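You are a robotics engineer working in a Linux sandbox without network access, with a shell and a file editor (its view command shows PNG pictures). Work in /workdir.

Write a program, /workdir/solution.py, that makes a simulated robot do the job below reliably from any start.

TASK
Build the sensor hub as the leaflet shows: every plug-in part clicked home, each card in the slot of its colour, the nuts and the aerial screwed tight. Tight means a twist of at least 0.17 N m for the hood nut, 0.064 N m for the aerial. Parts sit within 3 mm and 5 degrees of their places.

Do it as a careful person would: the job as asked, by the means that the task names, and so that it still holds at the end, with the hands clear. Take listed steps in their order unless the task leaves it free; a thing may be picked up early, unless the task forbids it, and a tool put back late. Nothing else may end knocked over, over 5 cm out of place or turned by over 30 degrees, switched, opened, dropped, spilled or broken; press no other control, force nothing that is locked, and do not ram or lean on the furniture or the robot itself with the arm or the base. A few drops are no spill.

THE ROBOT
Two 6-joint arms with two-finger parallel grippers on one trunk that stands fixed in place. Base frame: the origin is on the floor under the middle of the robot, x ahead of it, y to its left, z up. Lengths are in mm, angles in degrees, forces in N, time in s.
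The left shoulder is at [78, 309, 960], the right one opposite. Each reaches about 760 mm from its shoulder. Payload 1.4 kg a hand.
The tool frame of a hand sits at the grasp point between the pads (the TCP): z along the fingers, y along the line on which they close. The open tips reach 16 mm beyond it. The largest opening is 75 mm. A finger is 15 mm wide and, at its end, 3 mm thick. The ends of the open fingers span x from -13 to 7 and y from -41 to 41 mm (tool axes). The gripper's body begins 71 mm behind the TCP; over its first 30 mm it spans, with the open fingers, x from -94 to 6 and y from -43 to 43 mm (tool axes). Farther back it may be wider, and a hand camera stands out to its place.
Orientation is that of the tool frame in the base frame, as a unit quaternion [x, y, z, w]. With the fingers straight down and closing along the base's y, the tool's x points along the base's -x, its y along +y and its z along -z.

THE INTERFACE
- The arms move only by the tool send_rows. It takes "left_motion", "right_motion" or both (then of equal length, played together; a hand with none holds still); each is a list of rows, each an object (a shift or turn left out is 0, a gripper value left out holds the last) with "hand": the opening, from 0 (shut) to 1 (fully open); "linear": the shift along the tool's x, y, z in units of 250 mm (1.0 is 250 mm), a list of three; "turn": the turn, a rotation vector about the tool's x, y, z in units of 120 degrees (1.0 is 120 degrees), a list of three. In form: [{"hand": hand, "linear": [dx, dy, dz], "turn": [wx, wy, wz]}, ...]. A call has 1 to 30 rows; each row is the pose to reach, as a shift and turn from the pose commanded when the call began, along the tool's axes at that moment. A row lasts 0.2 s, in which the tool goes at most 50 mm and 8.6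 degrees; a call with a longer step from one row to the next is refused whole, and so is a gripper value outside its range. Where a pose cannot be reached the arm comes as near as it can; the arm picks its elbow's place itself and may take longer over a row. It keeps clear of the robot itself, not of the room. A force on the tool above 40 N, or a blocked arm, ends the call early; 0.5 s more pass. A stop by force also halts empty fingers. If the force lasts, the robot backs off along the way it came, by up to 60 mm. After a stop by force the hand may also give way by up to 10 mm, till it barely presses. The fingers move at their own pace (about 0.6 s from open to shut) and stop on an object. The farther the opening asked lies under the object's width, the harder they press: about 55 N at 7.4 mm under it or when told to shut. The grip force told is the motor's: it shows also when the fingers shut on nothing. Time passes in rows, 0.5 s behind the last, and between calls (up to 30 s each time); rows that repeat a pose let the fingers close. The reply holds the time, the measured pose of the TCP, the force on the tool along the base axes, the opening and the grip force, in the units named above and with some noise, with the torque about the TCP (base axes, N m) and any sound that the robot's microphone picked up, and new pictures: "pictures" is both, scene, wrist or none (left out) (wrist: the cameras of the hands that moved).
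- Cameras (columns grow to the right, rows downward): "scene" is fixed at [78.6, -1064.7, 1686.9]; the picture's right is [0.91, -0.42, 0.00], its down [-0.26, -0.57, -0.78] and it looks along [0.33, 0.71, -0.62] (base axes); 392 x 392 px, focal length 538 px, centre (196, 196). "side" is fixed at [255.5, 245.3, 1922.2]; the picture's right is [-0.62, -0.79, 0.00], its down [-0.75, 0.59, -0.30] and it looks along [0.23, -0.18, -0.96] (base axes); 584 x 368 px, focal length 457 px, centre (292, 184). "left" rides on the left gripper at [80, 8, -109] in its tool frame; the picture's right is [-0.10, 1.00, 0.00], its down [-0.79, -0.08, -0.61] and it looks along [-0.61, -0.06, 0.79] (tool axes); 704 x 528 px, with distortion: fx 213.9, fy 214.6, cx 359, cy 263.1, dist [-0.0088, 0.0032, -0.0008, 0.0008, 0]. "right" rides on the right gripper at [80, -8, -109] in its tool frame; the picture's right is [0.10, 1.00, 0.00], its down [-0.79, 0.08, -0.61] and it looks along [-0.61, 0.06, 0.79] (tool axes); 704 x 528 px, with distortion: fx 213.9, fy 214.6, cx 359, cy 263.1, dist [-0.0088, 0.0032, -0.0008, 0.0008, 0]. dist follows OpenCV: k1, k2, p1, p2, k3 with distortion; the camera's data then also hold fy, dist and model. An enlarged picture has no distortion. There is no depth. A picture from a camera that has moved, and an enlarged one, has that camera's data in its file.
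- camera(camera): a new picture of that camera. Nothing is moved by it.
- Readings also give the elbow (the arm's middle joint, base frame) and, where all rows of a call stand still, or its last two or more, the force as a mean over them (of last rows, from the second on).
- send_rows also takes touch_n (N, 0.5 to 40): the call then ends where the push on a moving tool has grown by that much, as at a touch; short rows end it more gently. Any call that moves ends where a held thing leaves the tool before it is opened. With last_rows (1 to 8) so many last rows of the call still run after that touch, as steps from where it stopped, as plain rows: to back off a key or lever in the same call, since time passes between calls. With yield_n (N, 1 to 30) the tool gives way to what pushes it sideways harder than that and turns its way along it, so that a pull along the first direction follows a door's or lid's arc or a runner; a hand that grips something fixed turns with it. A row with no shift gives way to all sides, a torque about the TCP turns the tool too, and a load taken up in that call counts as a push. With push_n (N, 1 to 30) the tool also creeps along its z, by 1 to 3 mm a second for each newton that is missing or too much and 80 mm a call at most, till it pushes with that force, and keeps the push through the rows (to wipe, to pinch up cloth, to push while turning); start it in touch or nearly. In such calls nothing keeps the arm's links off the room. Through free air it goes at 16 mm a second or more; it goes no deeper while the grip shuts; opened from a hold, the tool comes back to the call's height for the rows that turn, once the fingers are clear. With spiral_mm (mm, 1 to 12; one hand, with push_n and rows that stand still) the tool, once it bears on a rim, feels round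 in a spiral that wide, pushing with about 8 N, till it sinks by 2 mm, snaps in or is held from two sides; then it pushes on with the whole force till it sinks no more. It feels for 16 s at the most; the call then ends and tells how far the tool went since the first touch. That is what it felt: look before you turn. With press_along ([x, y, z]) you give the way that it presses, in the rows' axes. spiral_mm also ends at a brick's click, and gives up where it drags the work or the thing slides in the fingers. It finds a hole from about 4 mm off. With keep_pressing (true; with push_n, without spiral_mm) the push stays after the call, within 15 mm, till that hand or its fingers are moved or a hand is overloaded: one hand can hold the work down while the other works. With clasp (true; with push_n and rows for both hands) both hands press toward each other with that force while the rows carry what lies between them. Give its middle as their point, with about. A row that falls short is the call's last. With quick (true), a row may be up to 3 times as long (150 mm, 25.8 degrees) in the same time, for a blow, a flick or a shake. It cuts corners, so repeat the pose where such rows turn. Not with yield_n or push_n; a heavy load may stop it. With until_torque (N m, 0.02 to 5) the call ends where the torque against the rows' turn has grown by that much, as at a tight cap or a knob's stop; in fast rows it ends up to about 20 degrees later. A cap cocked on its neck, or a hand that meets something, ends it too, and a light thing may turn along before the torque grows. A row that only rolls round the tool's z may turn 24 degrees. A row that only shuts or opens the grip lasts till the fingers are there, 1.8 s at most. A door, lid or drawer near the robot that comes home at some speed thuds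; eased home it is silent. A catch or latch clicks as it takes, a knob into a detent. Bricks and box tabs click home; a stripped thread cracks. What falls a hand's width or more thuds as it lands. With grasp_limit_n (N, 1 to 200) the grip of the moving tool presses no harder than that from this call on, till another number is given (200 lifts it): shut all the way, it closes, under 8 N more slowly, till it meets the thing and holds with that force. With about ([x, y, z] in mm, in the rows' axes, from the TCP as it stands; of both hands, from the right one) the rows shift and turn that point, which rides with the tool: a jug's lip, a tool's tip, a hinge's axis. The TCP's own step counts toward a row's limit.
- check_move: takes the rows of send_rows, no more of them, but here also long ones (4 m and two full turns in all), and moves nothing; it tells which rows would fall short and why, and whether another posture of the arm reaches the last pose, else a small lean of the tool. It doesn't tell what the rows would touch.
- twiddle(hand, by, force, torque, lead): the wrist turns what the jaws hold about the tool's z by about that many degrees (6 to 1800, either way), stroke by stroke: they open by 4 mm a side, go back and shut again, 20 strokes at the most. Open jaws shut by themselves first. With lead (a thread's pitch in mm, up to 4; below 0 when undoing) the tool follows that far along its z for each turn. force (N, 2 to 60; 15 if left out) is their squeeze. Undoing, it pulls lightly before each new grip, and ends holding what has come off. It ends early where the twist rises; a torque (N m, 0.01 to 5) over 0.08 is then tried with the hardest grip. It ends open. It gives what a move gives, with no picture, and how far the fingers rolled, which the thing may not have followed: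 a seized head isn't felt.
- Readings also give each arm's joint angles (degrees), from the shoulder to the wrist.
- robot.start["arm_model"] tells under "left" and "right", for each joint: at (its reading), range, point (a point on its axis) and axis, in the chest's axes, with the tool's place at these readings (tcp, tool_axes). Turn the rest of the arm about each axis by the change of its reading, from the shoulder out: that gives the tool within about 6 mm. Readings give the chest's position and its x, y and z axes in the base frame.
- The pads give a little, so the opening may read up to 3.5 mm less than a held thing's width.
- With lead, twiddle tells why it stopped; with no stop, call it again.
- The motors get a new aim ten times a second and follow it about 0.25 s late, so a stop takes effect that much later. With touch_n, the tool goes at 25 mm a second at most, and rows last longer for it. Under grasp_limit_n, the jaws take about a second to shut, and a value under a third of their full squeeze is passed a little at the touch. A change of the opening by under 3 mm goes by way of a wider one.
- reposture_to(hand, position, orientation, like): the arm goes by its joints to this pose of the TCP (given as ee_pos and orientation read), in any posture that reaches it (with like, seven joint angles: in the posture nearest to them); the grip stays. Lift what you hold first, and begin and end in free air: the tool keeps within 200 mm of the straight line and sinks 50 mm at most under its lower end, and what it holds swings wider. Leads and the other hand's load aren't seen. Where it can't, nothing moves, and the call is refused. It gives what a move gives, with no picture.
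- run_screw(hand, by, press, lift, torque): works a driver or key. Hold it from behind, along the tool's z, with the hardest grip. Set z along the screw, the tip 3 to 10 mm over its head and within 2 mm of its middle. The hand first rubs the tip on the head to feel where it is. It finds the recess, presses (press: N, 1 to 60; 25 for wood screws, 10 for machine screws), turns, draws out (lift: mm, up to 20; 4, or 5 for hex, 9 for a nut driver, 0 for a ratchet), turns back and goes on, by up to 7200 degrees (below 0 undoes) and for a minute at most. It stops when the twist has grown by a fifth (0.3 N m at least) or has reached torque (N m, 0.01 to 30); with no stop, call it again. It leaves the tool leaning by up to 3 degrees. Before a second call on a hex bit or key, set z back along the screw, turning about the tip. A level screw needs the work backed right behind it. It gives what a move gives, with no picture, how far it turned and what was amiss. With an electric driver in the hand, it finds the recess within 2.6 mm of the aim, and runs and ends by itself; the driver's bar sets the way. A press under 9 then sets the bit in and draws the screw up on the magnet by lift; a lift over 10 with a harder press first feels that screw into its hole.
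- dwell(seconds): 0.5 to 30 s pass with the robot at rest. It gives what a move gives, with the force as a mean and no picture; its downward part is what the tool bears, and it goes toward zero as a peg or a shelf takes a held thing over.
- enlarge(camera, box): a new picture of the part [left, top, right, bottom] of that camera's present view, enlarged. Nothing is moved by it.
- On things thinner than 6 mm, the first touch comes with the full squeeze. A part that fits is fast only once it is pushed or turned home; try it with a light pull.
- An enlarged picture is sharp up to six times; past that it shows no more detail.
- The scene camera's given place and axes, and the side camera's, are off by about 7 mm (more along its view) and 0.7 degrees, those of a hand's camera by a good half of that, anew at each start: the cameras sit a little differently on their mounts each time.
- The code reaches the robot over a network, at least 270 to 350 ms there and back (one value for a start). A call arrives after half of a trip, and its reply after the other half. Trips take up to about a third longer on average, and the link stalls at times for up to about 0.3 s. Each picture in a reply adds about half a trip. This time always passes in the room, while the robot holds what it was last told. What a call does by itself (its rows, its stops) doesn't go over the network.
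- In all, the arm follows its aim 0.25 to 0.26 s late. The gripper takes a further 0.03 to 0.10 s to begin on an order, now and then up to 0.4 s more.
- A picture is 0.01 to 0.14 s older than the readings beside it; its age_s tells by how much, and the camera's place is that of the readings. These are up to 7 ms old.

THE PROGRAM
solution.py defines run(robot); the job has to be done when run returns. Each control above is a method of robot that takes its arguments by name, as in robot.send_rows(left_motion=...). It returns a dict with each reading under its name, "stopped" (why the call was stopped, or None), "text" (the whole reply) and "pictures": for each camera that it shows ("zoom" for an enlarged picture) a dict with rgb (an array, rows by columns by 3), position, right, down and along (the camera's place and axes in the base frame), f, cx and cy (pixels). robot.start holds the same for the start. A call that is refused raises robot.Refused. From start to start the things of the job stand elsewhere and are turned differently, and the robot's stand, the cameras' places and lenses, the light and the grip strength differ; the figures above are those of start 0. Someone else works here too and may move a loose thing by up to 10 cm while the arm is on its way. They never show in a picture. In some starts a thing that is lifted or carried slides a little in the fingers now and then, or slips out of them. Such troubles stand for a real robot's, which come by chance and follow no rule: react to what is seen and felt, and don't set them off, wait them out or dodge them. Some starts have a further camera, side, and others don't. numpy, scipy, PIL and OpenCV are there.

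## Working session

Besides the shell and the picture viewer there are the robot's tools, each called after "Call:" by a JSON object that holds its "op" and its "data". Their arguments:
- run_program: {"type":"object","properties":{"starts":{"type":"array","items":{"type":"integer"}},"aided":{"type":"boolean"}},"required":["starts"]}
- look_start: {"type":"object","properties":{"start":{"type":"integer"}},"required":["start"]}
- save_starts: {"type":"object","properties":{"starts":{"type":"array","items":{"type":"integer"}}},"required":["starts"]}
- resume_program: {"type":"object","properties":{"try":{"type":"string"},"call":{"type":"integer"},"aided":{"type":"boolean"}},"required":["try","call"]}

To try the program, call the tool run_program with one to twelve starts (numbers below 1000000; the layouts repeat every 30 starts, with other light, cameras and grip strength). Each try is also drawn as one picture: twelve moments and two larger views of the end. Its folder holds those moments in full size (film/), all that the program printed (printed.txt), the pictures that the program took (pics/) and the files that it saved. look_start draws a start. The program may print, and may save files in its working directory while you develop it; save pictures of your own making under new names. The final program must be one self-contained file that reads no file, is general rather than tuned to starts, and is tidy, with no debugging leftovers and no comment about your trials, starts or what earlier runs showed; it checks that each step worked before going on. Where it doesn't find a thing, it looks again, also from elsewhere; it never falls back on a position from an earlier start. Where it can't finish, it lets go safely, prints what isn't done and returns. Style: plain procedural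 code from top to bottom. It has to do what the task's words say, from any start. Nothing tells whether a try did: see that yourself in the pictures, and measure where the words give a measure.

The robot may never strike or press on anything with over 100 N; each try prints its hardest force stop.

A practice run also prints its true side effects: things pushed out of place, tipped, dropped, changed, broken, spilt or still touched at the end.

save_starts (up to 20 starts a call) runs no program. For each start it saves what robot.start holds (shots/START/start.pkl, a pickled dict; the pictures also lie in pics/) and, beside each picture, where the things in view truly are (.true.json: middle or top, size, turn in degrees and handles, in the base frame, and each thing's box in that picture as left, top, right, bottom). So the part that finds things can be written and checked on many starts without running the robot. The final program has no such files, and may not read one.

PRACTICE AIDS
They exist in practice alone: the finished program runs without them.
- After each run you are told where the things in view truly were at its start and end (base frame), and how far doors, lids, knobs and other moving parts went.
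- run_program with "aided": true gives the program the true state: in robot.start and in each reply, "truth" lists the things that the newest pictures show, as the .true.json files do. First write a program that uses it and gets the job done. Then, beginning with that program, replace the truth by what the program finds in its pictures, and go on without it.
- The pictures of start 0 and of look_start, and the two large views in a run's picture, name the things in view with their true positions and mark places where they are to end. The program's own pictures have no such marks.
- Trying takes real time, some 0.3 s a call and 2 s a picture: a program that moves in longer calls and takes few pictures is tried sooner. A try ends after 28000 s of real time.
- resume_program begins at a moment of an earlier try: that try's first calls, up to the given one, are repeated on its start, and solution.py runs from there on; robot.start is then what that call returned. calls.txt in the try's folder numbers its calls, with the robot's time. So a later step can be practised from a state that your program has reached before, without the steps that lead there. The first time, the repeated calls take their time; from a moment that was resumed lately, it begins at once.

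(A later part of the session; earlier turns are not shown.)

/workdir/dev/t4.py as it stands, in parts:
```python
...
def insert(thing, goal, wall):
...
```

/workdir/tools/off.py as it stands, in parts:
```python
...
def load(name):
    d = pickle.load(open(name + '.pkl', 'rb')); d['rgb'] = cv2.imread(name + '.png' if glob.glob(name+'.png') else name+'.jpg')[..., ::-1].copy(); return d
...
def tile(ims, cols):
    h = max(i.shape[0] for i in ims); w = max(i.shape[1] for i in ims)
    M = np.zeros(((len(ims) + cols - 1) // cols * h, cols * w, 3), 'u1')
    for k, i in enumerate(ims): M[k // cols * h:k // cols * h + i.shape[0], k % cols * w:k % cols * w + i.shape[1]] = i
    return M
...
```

```bash
cd /workdir && cat src/i_find.py dev/dbg.py dev/t5.py
```

```text
# ---------------------------------------------------------------- finding the things

# Per material: the range of hue (degrees), of saturation, and of brightness against the table's.
LOOKS = {'pcb': (135, 175, 0.3, 1, 0.1, 3), 'hood': (195, 235, 0.3, 1, 0.1, 3), 'gold': (33, 58, 0.45, 1, 0.35, 3),
         'blue': (200, 235, 0.4, 1, 0.25, 3), 'yellow': (40, 62, 0.4, 1, 0.45, 3), 'red': (-18, 10, 0.25, 1, 0.25, 3),
         'orange': (11, 36, 0.45, 1, 0.35, 3), 'purple': (-105, -60, 0.25, 1, 0.2, 3), 'green': (100, 148, 0.28, 1, 0.25, 3),
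         'cream': (25, 70, 0.11, 0.45, 0.55, 3), 'black': (-180, 360, 0, 0.45, 0, 0.6)}
MAIN = {'board': 'pcb', 'hood': 'hood', 'relay': 'orange', 'fuse': 'purple', 'terminal': 'green', 'flex': 'cream',
        'aerial': 'black', 'nut': 'black', **{colour: colour for colour in CARDS}}
WIDE = (152, 0, 566, 310.5)
SURVEY = [(480, 50, 960, -15, 24), (330, 50, 975, -20, 2), (350, 260, 975, -5, -2), (530, 270, 960, -5, 22),
          (500, 470, 960, 10, 20), (350, 490, 975, 15, 1)]
GRID = np.stack(np.meshgrid(np.arange(150, 950, 4.0), np.arange(-800, 800, 4.0), [TABLE], indexing='ij'), -1)[:, :, 0]


def resting_poses(kind):
    """The ways in which a thing can rest on the table, upright first."""
    turns = [turn(0, 0, 0)]
    if kind in CARDS:
        turns += [turn(0, side * angle, 0) for angle in (81, 62, 40, 100) for side in (-1, 1)] + [turn(180, 0, 0)]
    elif kind in ('nut', 'aerial'):
        turns += [turn(0, 90, 0)]
    elif kind in SOCKETS:
        turns += [turn(0, 90, 0), turn(0, -90, 0), turn(-90, 0, 0), turn(90, 0, 0), turn(180, 0, 0)]
    return [shift(0, 0, TABLE - apply(pose, CORNERS[kind])[:, 2].min()) @ pose @ shift(*-MIDDLES[kind][:2], 0) for pose in turns]


def on_level(picture, pixels, height):
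    """Where the rays through the pixels meet a level plane."""
    camera = camera_pose(picture['hand'], picture['q'])
    ray = rays(picture, pixels) @ camera[:3, :3].T
    return camera[:3, 3] + ray * (height - camera[2, 3]) / np.minimum(ray[..., 2:], -0.05)


def pixels_of(picture, points):
    return project(picture, apply(inv(camera_pose(picture['hand'], picture['q'])), points))


def hues(picture):
    """Hue, saturation and brightness, with the table's colour taken as a grey of brightness 1."""
    image = cv2.GaussianBlur(np.asarray(picture['rgb'], np.float32), (0, 0), 0.8)
    spots = pixels_of(picture, GRID[55:150:2, 90:330:2])
    inside = in_frame(picture, spots)
    table = np.median(sample(image, spots)[inside] if inside.sum() > 20 else image.reshape(-1, 3), 0)
    return cv2.cvtColor(image / table.astype(np.float32), cv2.COLOR_RGB2HSV)


def blobs(colours, material):
    """The convex hulls of the patches that have a material's colour."""
    first, last, pale, deep, dark, light = LOOKS[material]
    hue, saturation, brightness = np.moveaxis(colours, -1, 0)
    mask = ((hue - first) % 360 < last - first) & (saturation >= pale) & (saturation <= deep) & (brightness > dark) & (brightness < light)
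    mask = cv2.morphologyEx(mask.astype(np.uint8), cv2.MORPH_OPEN, np.ones((2, 2), np.uint8))
    mask = cv2.morphologyEx(mask, cv2.MORPH_CLOSE, np.ones((3, 3), np.uint8))
    return [cv2.convexHull(c).astype(np.float32)[:, 0] for c in cv2.findContours(mask, cv2.RETR_EXTERNAL, cv2.CHAIN_APPROX_SIMPLE)[0]
            if cv2.contourArea(c) > 12]


def centroid(polygon):
    moments = cv2.moments(polygon)
    return vec(moments['m10'], moments['m01']) / max(moments['m00'], 1e-6)


def stands_free(colours, hull):
    """Whether mostly bare table lies round a patch."""
    middle = centroid(hull)
    ring = np.concatenate([np.linspace(a, b, int(norm(a - b) / 2) + 1) for a, b in zip(hull, np.roll(hull, 1, 0))])
    _, saturation, brightness = sample(colours, (ring + 6 * unit(ring - middle))[None])[0].T
    return ((saturation < 0.1) & (brightness > 0.6)).mean() > 0.4


def silhouette_poses(picture, kind, hull):
    """The resting poses in which a thing's main colour best covers a patch."""
    points = np.concatenate([body['points'] for body in SHAPES[kind] if MATERIALS[body['material']] == MAIN[kind]])
    view, (height, width) = inv(camera_pose(picture['hand'], picture['q'])), picture['rgb'].shape[:2]
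    border, area, options = np.float32([(0, 0), (width, 0), (width, height), (0, height)]), cv2.contourArea(hull), []
    for number, rest in enumerate(resting_poses(kind)):
        rest = shift(0, 0, {'board': 12, 'aerial': 4 * (number == 0)}.get(kind, 0)) @ rest
        level = apply(rest, points)[:, 2].mean()
        target, ranked = on_level(picture, centroid(hull), level), []
        for yaw in range(0, 1 if kind in ('nut', 'aerial') and number == 0 else 360, 12):
            pose = upright(*target[:2], 0, yaw) @ rest
            for _ in range(3):
                drawn = cv2.convexHull(project(picture, apply(view @ pose, points)).astype(np.float32))
                shown, part = cv2.intersectConvexConvex(drawn, border)
                if shown < 0.6 * cv2.contourArea(drawn) or not 0.3 < shown / area < 3:
                    break
                pose = shift(*target - on_level(picture, centroid(part), level)) @ pose
            else:
                common = cv2.intersectConvexConvex(part, hull)[0]
                ranked.append((common / (area + shown - common), yaw, pose))
            if not ranked and not 0.15 < shown / area < 6:
                break
        for overlap, yaw, pose in ranked:
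            if all(overlap >= other[0] for other in ranked if abs(wrap(other[1] - yaw)) < 30):
                options.append((overlap + 0.15 * (number == 0 and kind not in CARDS), overlap, pose))
    return [pose for _, overlap, pose in sorted(options, key=lambda option: -option[0])[:10] if overlap > 0.55]


def standoff_poses(picture, colours):
    """The chassis's poses that put most of its brass standoffs on brass-coloured spots."""
    spots = np.array([on_level(picture, centroid(hull), TABLE + PLATE + 5)[:2] @ (1, 1j) for hull in blobs(colours, 'gold')
                      if cv2.contourArea(hull) < 500])
    pattern, options = np.array(STANDOFFS) @ (1, 1j), []
    for (a, b), (c, d) in itertools.product(itertools.combinations(spots, 2), itertools.permutations(pattern, 2)):
        if abs(c - d) > 100 and abs(abs(a - b) / abs(c - d) - 1) < 0.12:
            rate = (b - a) / (d - c)
            misses = np.abs((a + rate * (pattern - c))[:, None] - spots).min(1)
            middle = a - rate * c
            options.append((np.clip(misses, 0, 12).sum(), upright(middle.real, middle.imag, TABLE, np.degrees(np.angle(rate)))))
    best = [pose for miss, pose in sorted(options, key=lambda option: option[0])[:1] if miss < 42]
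    return best + [pose @ turn(0, 0, 180) for pose in best]


def looseness(kind):
    """How far a thing that rests somewhere may be from one of its resting poses."""
    return vec(10, 10, 6, 10, 10, 10) if kind in CARDS + ('board',) else vec(10, 10, 2, 2, 2, 10) if kind == 'aerial' \
        else vec(10, 10, 0.4, 0.3, 0.3, 10)


def recognise(picture, thing, poses):
    """Fits a thing to a picture from each of the poses, and adopts the best fit if it is a good one."""
    kind, view, others, fits = thing['kind'], inv(camera_pose(picture['hand'], picture['q'])), scenery(picture, thing), []
    for pose in poses:
        axes = np.kron(np.eye(2), pose[:3, :3])
        spread = axes.T @ np.diag(np.maximum(looseness(kind), (0, 0, 4, 2, 2, 0)) ** 2) @ axes
        found, share, _, _ = fit(picture, SHAPES[kind], view @ pose, spread, others, 8 * picture['f'] / (view @ pose)[2, 3])
        likely = 1 if kind in CARDS or lean_of(pose) < 1 else 0.7
        fits.append((support(picture, SHAPES[kind], found, others) * likely * (share > 0.65), inv(view) @ found, pose))
    score, found, rest = max(fits, key=lambda option: option[0])
    if score > 8:
        if kind not in CARDS + ('board',):
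            middle = apply(rest, MIDDLES[kind])
            place = on_level(picture, pixels_of(picture, apply(found, MIDDLES[kind])), middle[2])
            found = upright(*place, yaw_of(found @ inv(rest))) @ shift(*-middle) @ rest
        set_pose(thing, found, looseness(kind) * (3, 3, 1, 1, 1, 1))
        thing['found'] = register(picture, thing, 0.65, 30)
    return score > 8 and thing['found']


def corners_of(thing):
    return apply(pose_of(thing), CORNERS[thing['kind']])


def discover(hand):
    """Looks over what the hand's camera sees, and takes a closer look at whatever may be a missing thing."""
    picture = enlarged(hand, WIDE)
    colours = hues(picture)
    for thing in known():
        if thing['kind'] in ('chassis', 'board', 'hood') and in_frame(picture, pixels_of(picture, corners_of(thing))).mean() > 0.7:
            register(picture, thing, 0.65, 30)
    if not the('chassis')['found'] and (poses := standoff_poses(picture, colours)):
        recognise(picture, the('chassis'), poses)
    for kind, material in MAIN.items():
        for hull in blobs(colours, material):
            missing = [thing for thing in things_of(kind) if not thing['found']]
            place = on_level(picture, centroid(hull), TABLE + MIDDLES[kind][2])
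            if (not missing or place[0] > 950 or np.isfinite(cast(picture, scenery(picture), centroid(hull)[None])[0][0])
                    or any(norm((place_of(other) - place)[:2]) < 16 for other in known())):
                continue
            big = kind in ('board', 'hood')
            if (big or stands_free(colours, hull) and in_frame(picture, hull).all()) and (poses := silhouette_poses(picture, kind, hull)):
                recognise(picture if big else snap(hand, apply(poses[0], CORNERS[kind]), 15), missing[0], poses)
    return picture


def map_table(pictures):
    """For each cell of the grid, how far the bare top of the bench reaches round it, were all loose things taken away."""
    bare, busy = np.zeros((2,) + GRID.shape[:2])
    for picture in pictures:
        colours, pixels = hues(picture), pixels_of(picture, GRID)
        light = cv2.GaussianBlur(np.log(colours[..., 2] + 0.05), (0, 0), 0.8)
        edges = cv2.morphologyEx(light, cv2.MORPH_GRADIENT, np.ones((3, 3), np.uint8))
        odd = cv2.dilate(((edges > 0.09) | (colours[..., 1] > 0.15) | (colours[..., 2] < 0.5)).astype(np.uint8), np.ones((3, 3), np.uint8))
        hidden = np.zeros(odd.shape, np.uint8)
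        for shape, pose in scenery(picture):
            for body in shape:
                corners = apply(pose, body['points'])
                if corners[:, 2].min() > 5:
                    cv2.fillConvexPoly(hidden, cv2.convexHull(project(picture, corners).astype(np.int32)), 1)
        seen = in_frame(picture, pixels) & (sample(cv2.dilate(hidden, np.ones((19, 19), np.uint8)), pixels) == 0)
        bare += seen & (sample(odd, pixels) == 0)
        busy += seen & (sample(odd, pixels) > 0)
    under = np.any([footprint_gap(thing['kind'], pose_of(thing), GRID) < 14 for thing in known()
                    if thing['kind'] not in ('board', 'aerial')], 0)
    free = (bare > 1.5 * busy) | (under & (busy == 0))
    free &= (footprint_gap('board', pose_of(the('board')), GRID) > 15) & (footprint_gap('aerial', pose_of(the('aerial')), GRID) > 30)
    labels = cv2.connectedComponents(cv2.erode(free.astype(np.uint8), np.ones((3, 3), np.uint8)), connectivity=4)[1]
    bench = labels == np.bincount(labels[(footprint_gap('chassis', pose_of(the('chassis')), GRID) < 100) & (labels > 0)]).argmax()
    WORLD['room'] = (cv2.distanceTransform(bench.astype(np.uint8), cv2.DIST_L2, 5) + bench) * 4


def footprint_gap(kind, pose, points):
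    """How far points lie, seen from above, outside a thing at a pose."""
    edges = ConvexHull(apply(pose, CORNERS[kind])[:, :2]).equations
    return (points[..., :2] @ edges[:, :2].T + edges[:, 2]).max(-1)


def room_at(points):
    cells = np.rint((points[..., :2] - GRID[0, 0, :2]) / 4).astype(int)
    return WORLD['room'][np.clip(cells[..., 0], 0, len(GRID) - 1), np.clip(cells[..., 1], 0, GRID.shape[1] - 1)]


def survey(done):
    """Looks over the bench from one place after another, until done() holds. Gives the pictures."""
    pictures = []
    for hand, side in SIDE.items():
        for number, (x, y, z, yaw, tilt) in enumerate(SURVEY):
            if ARMS[hand]['held'] is None and not done():
                travel(hand, shift(x, side * y, z) @ pointing(side * yaw, tilt), 25 if number == 2 else 75)
                if number in (1, 2):
                    find_fingers(hand)
                pictures.append(discover(hand))
    return pictures


# ---------------------------------------------------------------- DEV
import pickle, time, os, traceback, json
np.set_printoptions(precision=2, suppress=True, linewidth=220)
DBG = {'n': 0, 'pic': 0, 'log': None, 'calls': []}
def log(*a):
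    if DBG['log'] is None: DBG['log'] = open('log.txt', 'w')
    print(f"[{DBG['n']}]", *a, file=DBG['log'], flush=True)
def extra(r):
    return ' | '.join(l for l in r['text'].split('\n') if not l.startswith(('left', 'right', 'time', 'chest')) and 'of its own' not in l)
_call = call
def call(name, **kw):
    try: r = _call(name, **kw)
    except Exception as e:
        DBG['n'] += 1; log('REFUSED', name, str(e)[:200]); raise
    DBG['n'] += 1; DBG['r'] = r if 'left_ee_pos' in r else DBG.get('r')
    DBG['calls'].append((name, {k: v for k, v in kw.items() if not k.endswith('motion')}, {k: v for k, v in r.items() if k not in ('pictures', 'text')}, {h: dict(q=ARMS[h]['q'], aim=ARMS[h].get('aim')) for h in HANDS}))
    if extra(r) or r.get('stopped'): log('   >', name, r.get('stopped'), extra(r))
    return r
_enlarged = enlarged
def enlarged(hand, corners):
    p = _enlarged(hand, corners); p['n'] = DBG['n']
    cv2.imwrite(f"p{p['n']:04d}.jpg", p['rgb'][..., ::-1], [cv2.IMWRITE_JPEG_QUALITY, 96, cv2.IMWRITE_JPEG_SAMPLING_FACTOR, cv2.IMWRITE_JPEG_SAMPLING_FACTOR_444])
    pickle.dump({**{k: v for k, v in p.items() if k != 'rgb'}, 'fits': [], 'arms': {h: (ARMS[h]['q'], ARMS[h]['width']) for h in HANDS}}, open(f"p{p['n']:04d}.pkl", 'wb'))
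    return p
_fit = fit
def fit(picture, shape, guess, spread, others=(), search=12):
    r = _fit(picture, shape, guess, spread, others, search); DBG['fit'] = (guess, spread, others, search, r); return r
_fit.last = None
_correct = correct
def correct(rates, residual, noise, gate):
    DBG['chi'] = residual @ np.linalg.inv(rates @ WORLD['spread'] @ rates.T + noise) @ residual
    return _correct(rates, residual, noise, gate)
def kind_of(shape): return next((k for k, s in SHAPES.items() if s is shape), None)
_measure = measure
def measure(picture, shape, function, slots, others, *a, **k):
    DBG['chi'] = -1; t = time.process_time(); ok = _measure(picture, shape, function, slots, others, *a, **k)
    guess, spread, others, search, (pose, share, found, noise) = DBG['fit']
    log(f"   see p{picture.get('n')} {picture['hand'][0]} {kind_of(shape)} {'ok' if ok else 'NO'} sh {share:.2f} chi {DBG['chi']:.0f} srch {search:.0f} d", twist(inv(guess) @ pose).round(1), 'sd', np.sqrt(np.diag(noise)).round(1), f'{time.process_time() - t:.1f}s')
    name = f"p{picture.get('n', 0):04d}.pkl"
    if os.path.exists(name):
        d = pickle.load(open(name, 'rb')); d['fits'].append(dict(kind=kind_of(shape), guess=guess, spread=spread, search=search, pose=pose, share=share, ok=ok, others=[(kind_of(s), T, len(s)) for s, T in others])); pickle.dump(d, open(name, 'wb'))
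    return ok
def checkpoint(name):
    pickle.dump(({k: v for k, v in WORLD.items() if k != 'robot'}, ARMS, THINGS, DBG['n']), open(f'ck_{name}.pkl', 'wb')); log('CHECKPOINT', name, DBG['n'])
def restore(robot, path):
    w, a, t, DBG['n'] = pickle.load(open(path, 'rb')); WORLD.update(w, robot=robot); ARMS.update(a); THINGS[:] = t
_recognise = recognise
def recognise(picture, thing, poses):
    t = time.process_time(); ok = _recognise(picture, thing, poses)
    log(f"  recog p{picture.get('n')} {thing['kind']} {len(poses)} {'YES' if ok else 'no'}", *([place_of(thing).round(), round(yaw_of(pose_of(thing))), round(lean_of(pose_of(thing)))] if ok else [poses[0][:3, 3].round()]), f'{time.process_time() - t:.1f}s')
    name = f"p{picture.get('n', 0):04d}.pkl"; d = pickle.load(open(name, 'rb'))
    d.setdefault('recog', []).append(dict(kind=thing['kind'], poses=poses, ok=ok, camera=camera_pose(picture['hand'], picture['q']))); pickle.dump(d, open(name, 'wb'))
    return ok
def force(hand):
    r = DBG['r']; return np.array(r.get(hand + '_mean force', r[hand + '_contact_force']))
def run(robot):
    try: main(robot)
    except Exception: log(traceback.format_exc()); print("CRASH", traceback.format_exc()[-90:])
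    finally: pickle.dump(DBG['calls'], open('calls.pkl', 'wb')); checkpoint('end')
def main(robot):
    begin(robot); log(os.getcwd()); pictures = survey(lambda: False)
    print('missing', [t['kind'] for t in THINGS if not t['found']], 'cpu', time.process_time())
    map_table(pictures); checkpoint('survey')
```

```bash
cd /workdir && cat dev/t4.py ana/replay.py ana/rec1.py ana/aer.py ana/find1.py tools/off.py tools/rv.py tools/ed.py; ls runs shots
```

```text
def drag(chassis, goal):
    start = pose_of(chassis); change = twist(inv(start) @ goal)
    poses = [start @ from_twist(change * k) for k in np.linspace(0, 1, 8)]
    posts = sorted(POSTS, key=lambda p: -apply(poses[4], vec(*p, 0))[1]); holds = {}
    for hand, post in zip(HANDS, posts):
        options = [(min(leeway(joints_for(hand, p @ g)) for p in poses + [shift(0, 0, 50) @ start]), t, g) for h in range(0, 360, 15) for t in range(0, 56, 8) for g in [pinch(*post, PLATE + 35, h, t)]]
        holds[hand] = max(options, key=lambda o: min(o[0], 20) - o[1] / 10)[2]
    for hand in HANDS:
        travel(hand, shift(0, 0, 55) @ pose_of(chassis) @ holds[hand], 45, alone=False); observe(hand, chassis)
    for hand in HANDS: settle(hand, pose_of(chassis) @ holds[hand], 2, 2)
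    call('send_rows', left_motion=[{'hand': 0}], right_motion=[{'hand': 0}]); log('w', [ARMS[h]['width'] for h in HANDS])
    holds = {h: inv(pose_of(chassis)) @ tool_pose(h) for h in HANDS}
    follow({h: [joints_for(h, p @ holds[h]) for p in poses[1:]] for h in HANDS}, 10)
    for h in HANDS: log(h, 'off', twist(inv(goal) @ tool_pose(h) @ inv(holds[h])), force(h))
    play({h: [ARMS[h]['q']] * 2 for h in HANDS}) if False else None
    play({h: paced(h, [ARMS[h]['aim'], ARMS[h]['q']], 10) for h in HANDS})
    set_pose(chassis, upright(*(tool_pose('left') @ inv(holds['left']))[:2, 3], TABLE, yaw_of(tool_pose('left') @ inv(holds['left']))), (5, 5, .3, .1, .1, 3))
    call('send_rows', left_motion=[{'hand': .6}], right_motion=[{'hand': .6}])
    for hand in HANDS: slide(hand, shift(0, 0, 70) @ tool_pose(hand)); observe(hand, chassis)
    log('chassis off', twist(inv(goal) @ pose_of(chassis)))
def insert(thing, goal, wall):
    board = things_of('board')[0]
    got = best_grasp(thing, [goal()])
    if not got: log('no grasp', thing['kind'], place_of(thing), yaw_of(pose_of(thing))); return False
    hand, g, _ = got; log('INSERT', thing['kind'], hand, g['width'], g['cost'])
    pick(hand, thing, g); tool = lambda h: goal(h) @ inv(own_pose(thing))
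    travel(hand, tool(45)); observe(hand, board); settle(hand, tool(wall + 6), 1.5, 2)
    for h in (wall + 3, wall + 2):
        p = snap(hand, goal()[:3, 3], 70); register(p, board); register(p, thing); report(hand, thing, goal(), 'seen')
        log('settle', settle(hand, tool(h), .5, point=goal()[:3, 3]), ARMS[hand]['q']); report(hand, thing, goal(), f'at {h}')
    bear(hand, tool(0), goal()[:3, 3], 2); report(hand, thing, goal(), 'borne')
    for f in (4, 7, 10, 14, 18, 23, 28):
        aim = joints_for(hand, tool(0)) + ARMS[hand]['sag'] + straining(hand, goal()[:3, 3], vec(0, 0, -f))
        r = play({hand: paced(hand, [ARMS[hand]['aim'], aim], 8) + [aim] * 2}); report(hand, thing, goal(), f'press {f}')
        if 'click' in r['text'] or r['stopped']: break
    play({hand: paced(hand, [ARMS[hand]['aim'], ARMS[hand]['q'] + ARMS[hand]['sag']], 15)})
    release(hand, thing, g['width'] + 6); slide(hand, shift(0, 0, 50) @ tool_pose(hand))
    p = snap(hand, goal()[:3, 3], 70); register(p, board); register(p, thing); report(hand, thing, goal(), 'free')
    return True
def main(robot):
    begin(robot); from_truth(robot); calibrate(); checkpoint('cal')
    board, chassis = things_of('board')[0], things_of('chassis')[0]
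    if pose_of(chassis)[0, 3] > 520:
        drag(chassis, shift(-70, 0, 0) @ pose_of(chassis) @ turn(0, 0, 35)); return
    goal = lambda h=0: pose_of(chassis) @ shift(0, 0, PLATE + 10.6 + h)
    hand, g, _ = best_grasp(board, [goal()]); eye = OTHER[hand]
    pick(hand, board, g)
    tool = lambda h: goal(h) @ inv(own_pose(board))
    travel(hand, tool(90)); settle(hand, tool(85), 2)
    travel(eye, viewpoint(eye, apply(goal(), vec(60 * SIDE[hand], 0, 10)), 260, 55), alone=False)
    def look():
        loosen(board, (1, 1, 2, 1, 1, 1))
        for h in (hand, eye):
            p = snap(h, apply(pose_of(chassis), CORNERS['chassis']), 10); register(p, board); register(p, chassis)
    for h in (45, 13, 12):
        look(); settle(hand, tool(h), .6 if h < 20 else 1.5); report(hand, board, goal(), f'at {h}')
    bear(hand, tool(0), goal()[:3, 3], 3); report(hand, board, goal(), 'borne')
    wiggle(hand, [ARMS[hand]['q'] + ARMS[hand]['sag'] * .3], 1)
    release(hand, board, g['width'] + 14)
    slide(hand, shift(0, 0, 60) @ tool_pose(hand)); look(); report(hand, board, goal(), 'free')
    checkpoint('board')
    for kind in ('relay', 'fuse', 'flex', 'terminal'):
        places = list(PLACES[kind])
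        for thing in things_of(kind):
            if len(places) >= len(PLACES[kind]) - 1 and insert(thing, lambda h=0: pose_of(board) @ shift(*places[0], h), SOCKETS[kind][2]): places.pop(0)
    checkpoint('plugs')
import sys,time; sys.path.insert(0,'/workdir/tools'); from off import *
exec(src(*sorted(f[9:] for f in glob.glob('/workdir/src/[a-i]_*.py')))); G=globals()
def start_replay(run):
    global PICS
    rob=type('R',(),{})(); rob.start={}; begin(rob); PICS=[load(f[:-4]) for f in sorted(glob.glob(f'/workdir/runs/{run}/p[0-9]*.pkl'))]
def goto(d):
    global CUR
    CUR=d
    for h,(q,w) in d['arms'].items():
        take_readings({h+'_ee_pos':apply(shoulder(h),chain(h,q)[:3,3]),h+'_joint angles':np.insert(q,2,0),h+'_grip_width':w})
def enlarged(hand,c): return CUR
ZOOMS=[0]
def snap(hand,p,m=0):
    ZOOMS[0]+=1
    same=[d for d in PICS if d['hand']==hand and np.abs(d['q']-CUR['q']).max()<.5 and in_frame(d,pixels_of(d,np.atleast_2d(p))).all()]
    return max(same,key=lambda d:d['f']) if same else CUR
def wides(): return [d for d in PICS if abs(d['f']-361)<6 and abs(d['cy']-444)<8]
import sys,time; sys.path.insert(0,'/workdir/tools'); from off import *
exec(HEAD); G=globals(); exec(src('src/i_find.py').split('def resting_poses')[0]); exec('def looseness'+src('src/i_find.py').split('def looseness')[1].split('def recognise')[0])
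for a in sys.argv[1:]:
    run,n=a.split(':'); d=load(f'/workdir/runs/{run.replace("_","_start")}/p{int(n):04d}')
    for r in d['recog']:
        view=inv(r['camera']); res=[]; kind=r['kind']; oth=[(finger_shape(d['width']),inv(mount(d['hand'])))]
        for pose in r['poses']:
            axes = np.kron(np.eye(2), pose[:3, :3]); spread = axes.T @ np.diag(np.maximum(looseness(kind), (0, 0, 4, 2, 2, 0)) ** 2) @ axes
            T,sh,_,_=fit(d,SHAPES[kind],view@pose,spread,oth,8*d['f']/(view@pose)[2,3]); res.append(f"{lean_of(pose):.0f}/{yaw_of(pose):.0f}:{support(d,SHAPES[kind],T,oth):.0f},{sh:.2f}")
        print(a,kind,r['ok'],' '.join(res))
exec(open('/workdir/ana/replay.py').read())
ims=[]
for run in ('018_start34','018_start35','018_start30'):
    start_replay(run); w,a,t,_=pickle.load(open(f'/workdir/runs/{run}/ck_end.pkl','rb')); WORLD.update(w); THINGS[:]=t
    for d in wides():
        goto(d); col=hues(d)
        for hull in blobs(col,'black'):
            p=on_level(d,centroid(hull),775); a=cv2.contourArea(hull)*(apply(inv(camera_pose(d['hand'],d['q'])),p)[2]/d['f'])**2
            if 340<p[0]<520 and -480<p[1]<-280 and 150<a<900:
                print(run,d['n'],p.round(),round(a),stands_free(col,hull),len(silhouette_poses(d,'aerial',hull)), cast(d,scenery(d),centroid(hull)[None])[0])
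                c=centroid(hull).astype(int); im=d['rgb'].copy(); cv2.polylines(im,[hull.astype('i4')],True,(255,0,255))
                ims.append(cv2.resize(np.pad(im,((60,60),(60,60),(0,0)))[c[1]:c[1]+120,c[0]:c[0]+120],None,fx=2,fy=2))
out('a',tile(ims[:12],6))
# scale of the small parts
R={}
for f in sorted(glob.glob('/workdir/runs/018_*/p[0-9]*.pkl')):
    d=pickle.load(open(f,'rb'))
    for x in d['fits']:
        if x['ok'] and x['kind'] in ('relay','fuse','flex','terminal','nut') and d['n']>14 and d['f']>600:
            p=load(f[:-4]); T,sh,_,_=fit(p,SHAPES[x['kind']],x['pose'],np.diag([900,900,900,.3,.3,9.]),(),6); T,sh,_,_=fit(p,SHAPES[x['kind']],T,np.diag([900,900,900,.3,.3,9.]),(),6)
            R.setdefault(x['kind'],[]).append(norm(x['guess'][:3,3])/norm(T[:3,3]))
for k,v in R.items(): print(k,len(v),np.round(np.percentile(v,[10,50,90]),3))
import sys,time; sys.path.insert(0,'/workdir/tools'); from off import *
exec(src(*sorted(f[9:] for f in glob.glob('/workdir/src/[a-i]_*.py')))); G=globals()
st=int(sys.argv[1]); class_=type('R',(),{})
rob=class_(); rob.start=pickle.load(open(f'/workdir/shots/{st}/start.pkl','rb')); begin(rob)
def enlarged(hand,c): return CUR
def snap(hand,p,m): print('   zoom',p.mean(0).round()); return CUR
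pics=[]
for hand in HANDS:
    for i in (5,4,3,2,1,0):
        d=load(f'/workdir/runs/010_start{st}/sv_{hand}{i}'); take_readings(d['r'])
        d.update(hand=hand,q=unchain(hand,inv(shoulder(hand))@campose(d)@inv(mount(hand))),width=ARMS[hand]['width']); CUR=d
        before=[t['found'] for t in THINGS]; t=time.time(); discover(hand); pics.append(d)
        print(hand,i,'%.1fs'%(time.time()-t),[x['kind'] for x,b in zip(THINGS,before) if x['found'] and not b])
print('missing',[t['kind'] for t in THINGS if not t['found']])
for t in known(): print(t['kind'],place_of(t).round(),round(yaw_of(pose_of(t))),round(lean_of(pose_of(t))),end=' | ')
map_table(pics); im=np.repeat(np.clip(WORLD['room']*6+(WORLD['room']>0)*60,0,255).astype('u1')[...,None],3,2); im=cv2.resize(im,None,fx=2,fy=2,interpolation=0)
for t in known(): cv2.polylines(im,[cv2.convexHull(((corners_of(t)[:,:2]-GRID[0,0,:2])/2)[:,::-1].astype('i4'))],True,(255,0,0))
out(f'map{st}',im[::-1,::-1])
import numpy as np, cv2, pickle, sys, json, glob
from scipy.spatial.transform import Rotation as Rot
np.set_printoptions(precision=2, suppress=True, linewidth=200)
def load(name):
    d = pickle.load(open(name + '.pkl', 'rb')); d['rgb'] = cv2.imread(name + '.png' if glob.glob(name+'.png') else name+'.jpg')[..., ::-1].copy(); return d
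def Kof(d): return np.array([[d['f'], 0, d['cx']], [0, d.get('fy', d['f']), d['cy']], [0, 0, 1.]])
def pnp(d, P, U):
    ok, r, t = cv2.solvePnP(np.array(P, float), np.array(U, float), Kof(d), None, flags=cv2.SOLVEPNP_SQPNP)
    r, t = cv2.solvePnPRefineLM(np.array(P, float), np.array(U, float), Kof(d), None, r, t)
    R = cv2.Rodrigues(r)[0]; t = t.ravel()
    q = (np.array(P) @ R.T + t) @ Kof(d).T
    print('pnp res', np.abs(q[:, :2] / q[:, 2:] - U).max())
    return R, t
def rect(d, R, t, xr, yr, s, z=0, grid=10, gain=1.0):
    X, Y = np.meshgrid(np.arange(xr[0], xr[1], 1 / s), np.arange(yr[1], yr[0], -1 / s))
    q = (np.stack([X, Y, 0 * X + z], -1) @ R.T + t) @ Kof(d).T
    im = cv2.remap(d['rgb'], (q[..., 0] / q[..., 2]).astype('f4'), (q[..., 1] / q[..., 2]).astype('f4'), cv2.INTER_CUBIC)
    im = (255 * (im / 255.) ** (1 / gain)).astype('u1')
    if grid:
        for x in range(int(np.ceil(xr[0] / grid)) * grid, int(xr[1]), grid):
            cv2.putText(im, str(x), (int((x - xr[0]) * s) - 8, 10), 0, 0.35, (255, 0, 255), 1)
            for y in range(int(np.ceil(yr[0] / grid)) * grid, int(yr[1]), grid):
                cv2.drawMarker(im, (int(round((x - xr[0]) * s)), int(round((yr[1] - y) * s))), (255, 0, 255), cv2.MARKER_CROSS, 5)
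        for y in range(int(np.ceil(yr[0] / grid)) * grid, int(yr[1]), grid):
            cv2.putText(im, str(y), (0, int((yr[1] - y) * s) + 4), 0, 0.35, (255, 0, 255), 1)
    return im
def out(name, im): cv2.imwrite('/workdir/v/' + name + '.png', np.ascontiguousarray(im[..., ::-1]))
def tile(ims, cols):
    h = max(i.shape[0] for i in ims); w = max(i.shape[1] for i in ims)
    M = np.zeros(((len(ims) + cols - 1) // cols * h, cols * w, 3), 'u1')
    for k, i in enumerate(ims): M[k // cols * h:k // cols * h + i.shape[0], k % cols * w:k % cols * w + i.shape[1]] = i
    return M
def src(*names):
    return '\n'.join(open('/workdir/' + n).read() for n in names)
def overlay(G, d, shape, pose, others=(), gain=1.4, k=1):
    im = (255 * (d['rgb'] / 255.) ** (1 / gain)).astype('u1')
    im = cv2.resize(im, None, fx=k, fy=k, interpolation=cv2.INTER_CUBIC) if k != 1 else im.copy()
    p, n, c = G['outline'](d, shape, pose, others, 4)
    for u in G['project'](d, G['apply'](pose, p)) * k:
        cv2.circle(im, (int(u[0]), int(u[1])), 0 if k == 1 else 1, (255, 0, 255), -1)
    return im
def campose(d):
    T = np.eye(4); M = np.stack([d['right'], d['down'], d['along']], 1); T[:3, :3] = Rot.from_matrix(M).as_matrix(); T[:3, 3] = d['position']; return T
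def calibrate(G, make, P, views, free, rounds=3, slack=(20, 20, 20, 5, 5, 5), others=None, hold=None):
    """views: list of [pic, pose]; refines P[free]"""
    for it in range(rounds):
        m = make(P); data = []
        for i, v in enumerate(views):
            v[1], sh, _, _ = G['fit'](v[0], m, v[1], np.diag(np.square(hold or slack)), v[2] if len(v) > 2 else (), 12 if it == 0 else 6)
            data.append(G['fit'].last)
            if it == rounds - 1: print('share %.2f' % sh, end=' ')
        def pts(m, idt):
            ident, off = idt
            return np.array([m[int(i)]['points'][int(a)] * (1 - u) + m[int(i)]['points'][int(b)] * u for i, a, b, u in ident]) + off
        def res(m, poses): return [((G['project'](v[0], G['apply'](T, pts(m, dd[4]))) - dd[2]) * dd[1]).sum(1) for v, T, dd in zip(views, poses, data)]
        poses = [v[1] for v in views]; r0 = np.concatenate(res(m, poses)); w = np.concatenate([dd[3] for dd in data])
        J = [(np.concatenate(res(make({**P, k: P[k] + .01}), poses)) - r0) / .01 for k in free]
        base = [pts(m, dd[4]) for dd in data]; ofs = np.cumsum([0] + [len(b) for b in base])
        for i, (v, dd) in enumerate(zip(views, data)):
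            for e in np.eye(6):
                col = np.zeros(len(r0)); col[ofs[i]:ofs[i + 1]] = (((G['project'](v[0], G['apply'](v[1] @ G['from_twist'](.01 * e), base[i])) - dd[2]) * dd[1]).sum(1) - r0[ofs[i]:ofs[i + 1]]) / .01; J.append(col)
        J = np.array(J).T; pri = np.r_[np.ones(len(free)) * .5, np.tile(1 / np.square(hold or slack), len(views))]
        H = (J.T * w) @ J + np.diag(pri); x = -np.linalg.solve(H, (J.T * w) @ r0)
        for k, dx in zip(free, x): P[k] += dx
        for i, v in enumerate(views): v[1] = v[1] @ G['from_twist'](x[len(free) + 6 * i:][:6])
    sd = np.sqrt(np.diag(np.linalg.inv(H)))
    print(); print(', '.join(f'{k}={P[k]:.2f}' + ('?' if s > .25 else '') for k, s in zip(free, sd)))

def logged(G, run, kind, least=.6):
    """views [picture, pose, others] of the logged fits of a kind"""
    V = []
    for folder in sorted(glob.glob(f'/workdir/runs/{run}*')):
      for n in sorted(glob.glob(folder + '/p[0-9]*.pkl')):
        for f in pickle.load(open(n, 'rb'))['fits']:
            if f['kind'] == kind and f['share'] > least:
                d = load(n[:-4]); d['name'] = n[14:-4]
                V.append([d, f['pose'], [(G['SHAPES'][a] if a else G['finger_shape'](d['width']), T) for a, T, l in f['others'] if a or l == 9]])
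    return V
HEAD = src('src/a_geo.py', 'src/b_arm.py', 'src/c_models.py', 'src/d_vision.py')
# rv.py out cols scale run:n ... : pictures with the first tried pose of recognise (cyan) and the logged fits
import sys; sys.path.insert(0,'/workdir/tools'); from off import *
exec(HEAD); name,cols,k=sys.argv[1],int(sys.argv[2]),float(sys.argv[3]); ims=[]
for a in sys.argv[4:]:
    run,n=a.split(':'); raw=n.endswith('r'); n=int(n.rstrip('r')); run=sorted(glob.glob(f'/workdir/runs/{run.replace("_","_start")}'+('' if '_' in run else '*')))[0]; d=load(f'{run}/p{n:04d}')
    im=cv2.resize((255*(d['rgb']/255.)**(1/1.2)).astype('u1'),None,fx=k,fy=k,interpolation=cv2.INTER_AREA)
    todo=[(r['kind'],inv(r['camera'])@r['poses'][0],(0,255,255),[]) for r in d.get('recog',[]) if not r['ok']]+[(f['kind'],f['pose'],(255,0,255) if f['ok'] else (255,255,0),f['others']) for f in d['fits']]
    for kind,T,c,oth in [] if raw else todo:
        oth=[(SHAPES[x] if x else finger_shape(d['width']),P) for x,P,l in oth if x or l==9]
        for u in project(d,apply(T,outline(d,SHAPES[kind] if kind else finger_shape(d['width']),T,oth,4/k)[0]))*k: im[min(int(u[1]),im.shape[0]-1),min(int(u[0]),im.shape[1]-1)]=c
    cv2.putText(im,a,(3,14),0,.45,(255,255,0),1); ims.append(im)
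out(name,tile(ims,cols))
def sub(f,a,b,n=1):
    f='/workdir/'+f; s=open(f).read(); assert a in s,(f,a); open(f,'w').write(s.replace(a,b) if n==0 else s.replace(a,b,n))
def cut(f,a,b,new):
    """replaces from a up to (not including) b; b None = end of file"""
    f='/workdir/'+f; s=open(f).read(); i=s.index(a); j=len(s) if b is None else s.index(b,i+1); open(f,'w').write(s[:i]+new+s[j:])
runs:
002_start0
003_start0
004_start1
005_start2
006_start16
006_start4
006_start7
006_start8
007_start8
008_start8
009_start0
009_start10
009_start12
009_start14
009_start15
009_start18
009_start19
009_start3
009_start5
009_start6
009_start8
009_start9
010_start14
010_start15
010_start19
010_start3
010_start8
010_start9
011_start16
012_start16
013_start16
014_start16
015_start16
016_start16
017_start0
017_start16
018_start30
018_start31
018_start32
018_start33
018_start34
018_start35
018_start36
018_start37
018_start38
018_start39

shots:
0
1
10
11
12
13
14
15
16
17
18
19
2
3
4
5
6
7
8
9
```

View /workdir/start0/pics/000_side.png

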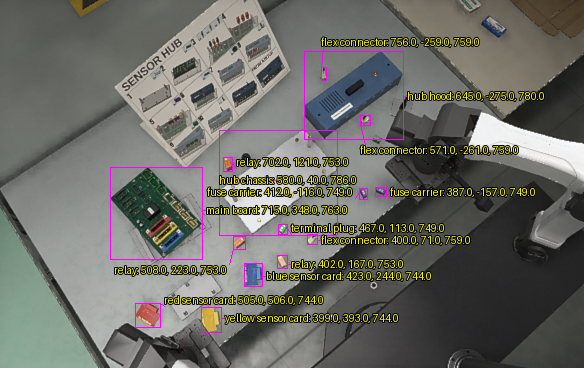

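```bash
cd /workdir && export OMP_NUM_THREADS=1 OPENBLAS_NUM_THREADS=1; python3 tools/rv.py a 2 0.9 018_35:53 018_35:63; ls runs/004_start1 | head -60; ls shots/5 shots/5/pics; python3 -c "
import json
d=json.load(open('shots/5/pics/000_scene.true.json'))
for x in (d if isinstance(d,list) else d['things']): print(x)
" | cut -c1-220 | head -40
```

```text
aer0.pkl
aer0.png
aer1.pkl
aer1.png
aer2.pkl
aer2.png
bd0_1.pkl
bd0_1.png
bd1_1.pkl
bd1_1.png
bd2_1.pkl
bd2_1.png
board1.pkl
board1.png
board2.pkl
board2.png
calls.txt
card0.pkl
card0.png
card1.pkl
card1.png
card2.pkl
card2.png
card3.pkl
card3.png
card4.pkl
card4.png
chas1.pkl
chas1.png
film
film.png
flex0.pkl
flex0.png
flex1.pkl
flex1.png
flex2.pkl
flex2.png
flex3.pkl
flex3.png
flex4.pkl
flex4.png
fuse0.pkl
fuse0.png
fuse1.pkl
fuse1.png
fuse2.pkl
fuse2.png
fuse3.pkl
fuse3.png
fuse4.pkl
fuse4.png
hood0.pkl
hood0.png
hood1.pkl
hood1.png
hood2.pkl
hood2.png
log.pkl
nut0.pkl
nut0.png
shots/5:
pics
start.pkl

shots/5/pics:
000_left.json
000_left.png
000_left.true.json
000_right.json
000_right.png
000_right.true.json
000_scene.json
000_scene.png
000_scene.true.json
000_side.json
000_side.png
000_side.true.json
{'name': 'hub chassis', 'centre': [532.0, 97.0, 786.0], 'size': [290.0, 150.0, 93.0], 'yaw': -90.0, 'tilt': 0, 'foot_top_z': [740.0, 833.0], 'box': [184, 137, 274, 236]}
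{'name': 'main board', 'centre': [639.0, 410.0, 762.0], 'size': [230.0, 130.0, 26.0], 'yaw': -9.0, 'tilt': 4, 'foot_top_z': [742.0, 781.0], 'box': [254, 101, 343, 155]}
{'name': 'hub hood', 'centre': [585.0, -212.0, 780.0], 'size': [276.0, 94.0, 81.0], 'yaw': -83.0, 'tilt': 0, 'foot_top_z': [740.0, 821.0], 'box': [170, 228, 247, 373]}
{'name': 'blue sensor card', 'centre': [437.0, 395.0, 748.0], 'size': [12.0, 56.0, 44.0], 'yaw': 92.0, 'tilt': 94, 'foot_top_z': [740.0, 757.0], 'box': [221, 110, 241, 122]}
{'name': 'yellow sensor card', 'centre': [310.0, 417.0, 744.0], 'size': [12.0, 56.0, 44.0], 'yaw': -71.0, 'tilt': 81, 'foot_top_z': [735.0, 754.0], 'box': [185, 100, 203, 108]}
{'name': 'red sensor card', 'centre': [353.0, 544.0, 744.0], 'size': [12.0, 56.0, 44.0], 'yaw': -156.0, 'tilt': 81, 'foot_top_z': [735.0, 754.0], 'box': [213, 79, 228, 90]}
{'name': 'relay', 'centre': [687.0, 92.0, 753.0], 'size': [15.0, 30.0, 27.0], 'yaw': -119.0, 'tilt': 0, 'foot_top_z': [740.0, 767.0], 'box': [285, 200, 300, 216]}
{'name': 'relay', 'centre': [365.0, 209.0, 753.0], 'size': [15.0, 30.0, 27.0], 'yaw': -105.0, 'tilt': 0, 'foot_top_z': [740.0, 767.0], 'box': [181, 140, 193, 154]}
{'name': 'relay', 'centre': [379.0, -4.0, 753.0], 'size': [15.0, 30.0, 27.0], 'yaw': -67.0, 'tilt': 0, 'foot_top_z': [740.0, 767.0], 'box': [155, 196, 167, 207]}
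{'name': 'fuse carrier', 'centre': [664.0, 166.0, 749.0], 'size': [26.0, 10.0, 18.0], 'yaw': 180.0, 'tilt': 0, 'foot_top_z': [740.0, 758.0], 'box': [283, 181, 295, 191]}
{'name': 'fuse carrier', 'centre': [362.0, 346.0, 749.0], 'size': [26.0, 10.0, 18.0], 'yaw': -80.0, 'tilt': 0, 'foot_top_z': [740.0, 758.0], 'box': [200, 114, 205, 124]}
{'name': 'flex connector', 'centre': [322.0, -144.0, 759.0], 'size': [24.0, 14.0, 38.0], 'yaw': -170.0, 'tilt': 0, 'foot_top_z': [740.0, 778.0], 'box': [108, 231, 120, 244]}
{'name': 'flex connector', 'centre': [724.0, -245.0, 759.0], 'size': [24.0, 14.0, 38.0], 'yaw': 115.0, 'tilt': 0, 'foot_top_z': [740.0, 778.0], 'box': [268, 331, 278, 345]}
{'name': 'flex connector', 'centre': [682.0, -74.0, 759.0], 'size': [24.0, 14.0, 38.0], 'yaw': 58.0, 'tilt': 0, 'foot_top_z': [740.0, 778.0], 'box': [267, 254, 279, 268]}
{'name': 'flex connector', 'centre': [367.0, -180.0, 759.0], 'size': [24.0, 14.0, 38.0], 'yaw': 137.0, 'tilt': 0, 'foot_top_z': [740.0, 778.0], 'box': [119, 249, 128, 264]}
{'name': 'terminal plug', 'centre': [417.0, -180.0, 749.0], 'size': [22.0, 16.0, 18.0], 'yaw': 63.0, 'tilt': 0, 'foot_top_z': [740.0, 758.0], 'box': [138, 256, 150, 270]}
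```

```bash
cd /workdir && export OMP_NUM_THREADS=1 OPENBLAS_NUM_THREADS=1; python3 - <<'E'
import json,glob
seen=set()
for f in sorted(glob.glob('shots/*/pics/*.true.json')):
    d=json.load(open(f))
    for x in (d if isinstance(d,list) else d['things']):
        if any(k in x['name'] for k in ('nut','aerial','anten')) and (f.split('/')[1],x['name'],tuple(x['centre'])) not in seen and int(f.split('/')[1])<6:
            seen.add((f.split('/')[1],x['name'],tuple(x['centre']))); print(f.split('/')[1],x)
E
python3 - <<'E'
import sys; sys.path.insert(0,'/workdir/tools'); from off import *
ims=[load(f'/workdir/runs/004_start1/aer{i}')['rgb'] for i in range(3)]+[load(f'/workdir/runs/004_start1/nut{i}')['rgb'] for i in range(3)]
out('b',tile([cv2.resize((255*(i/255.)**(1/1.4)).astype('u1'),None,fx=.7,fy=.7) for i in ims],3))
E
```

```text
(no output)
```

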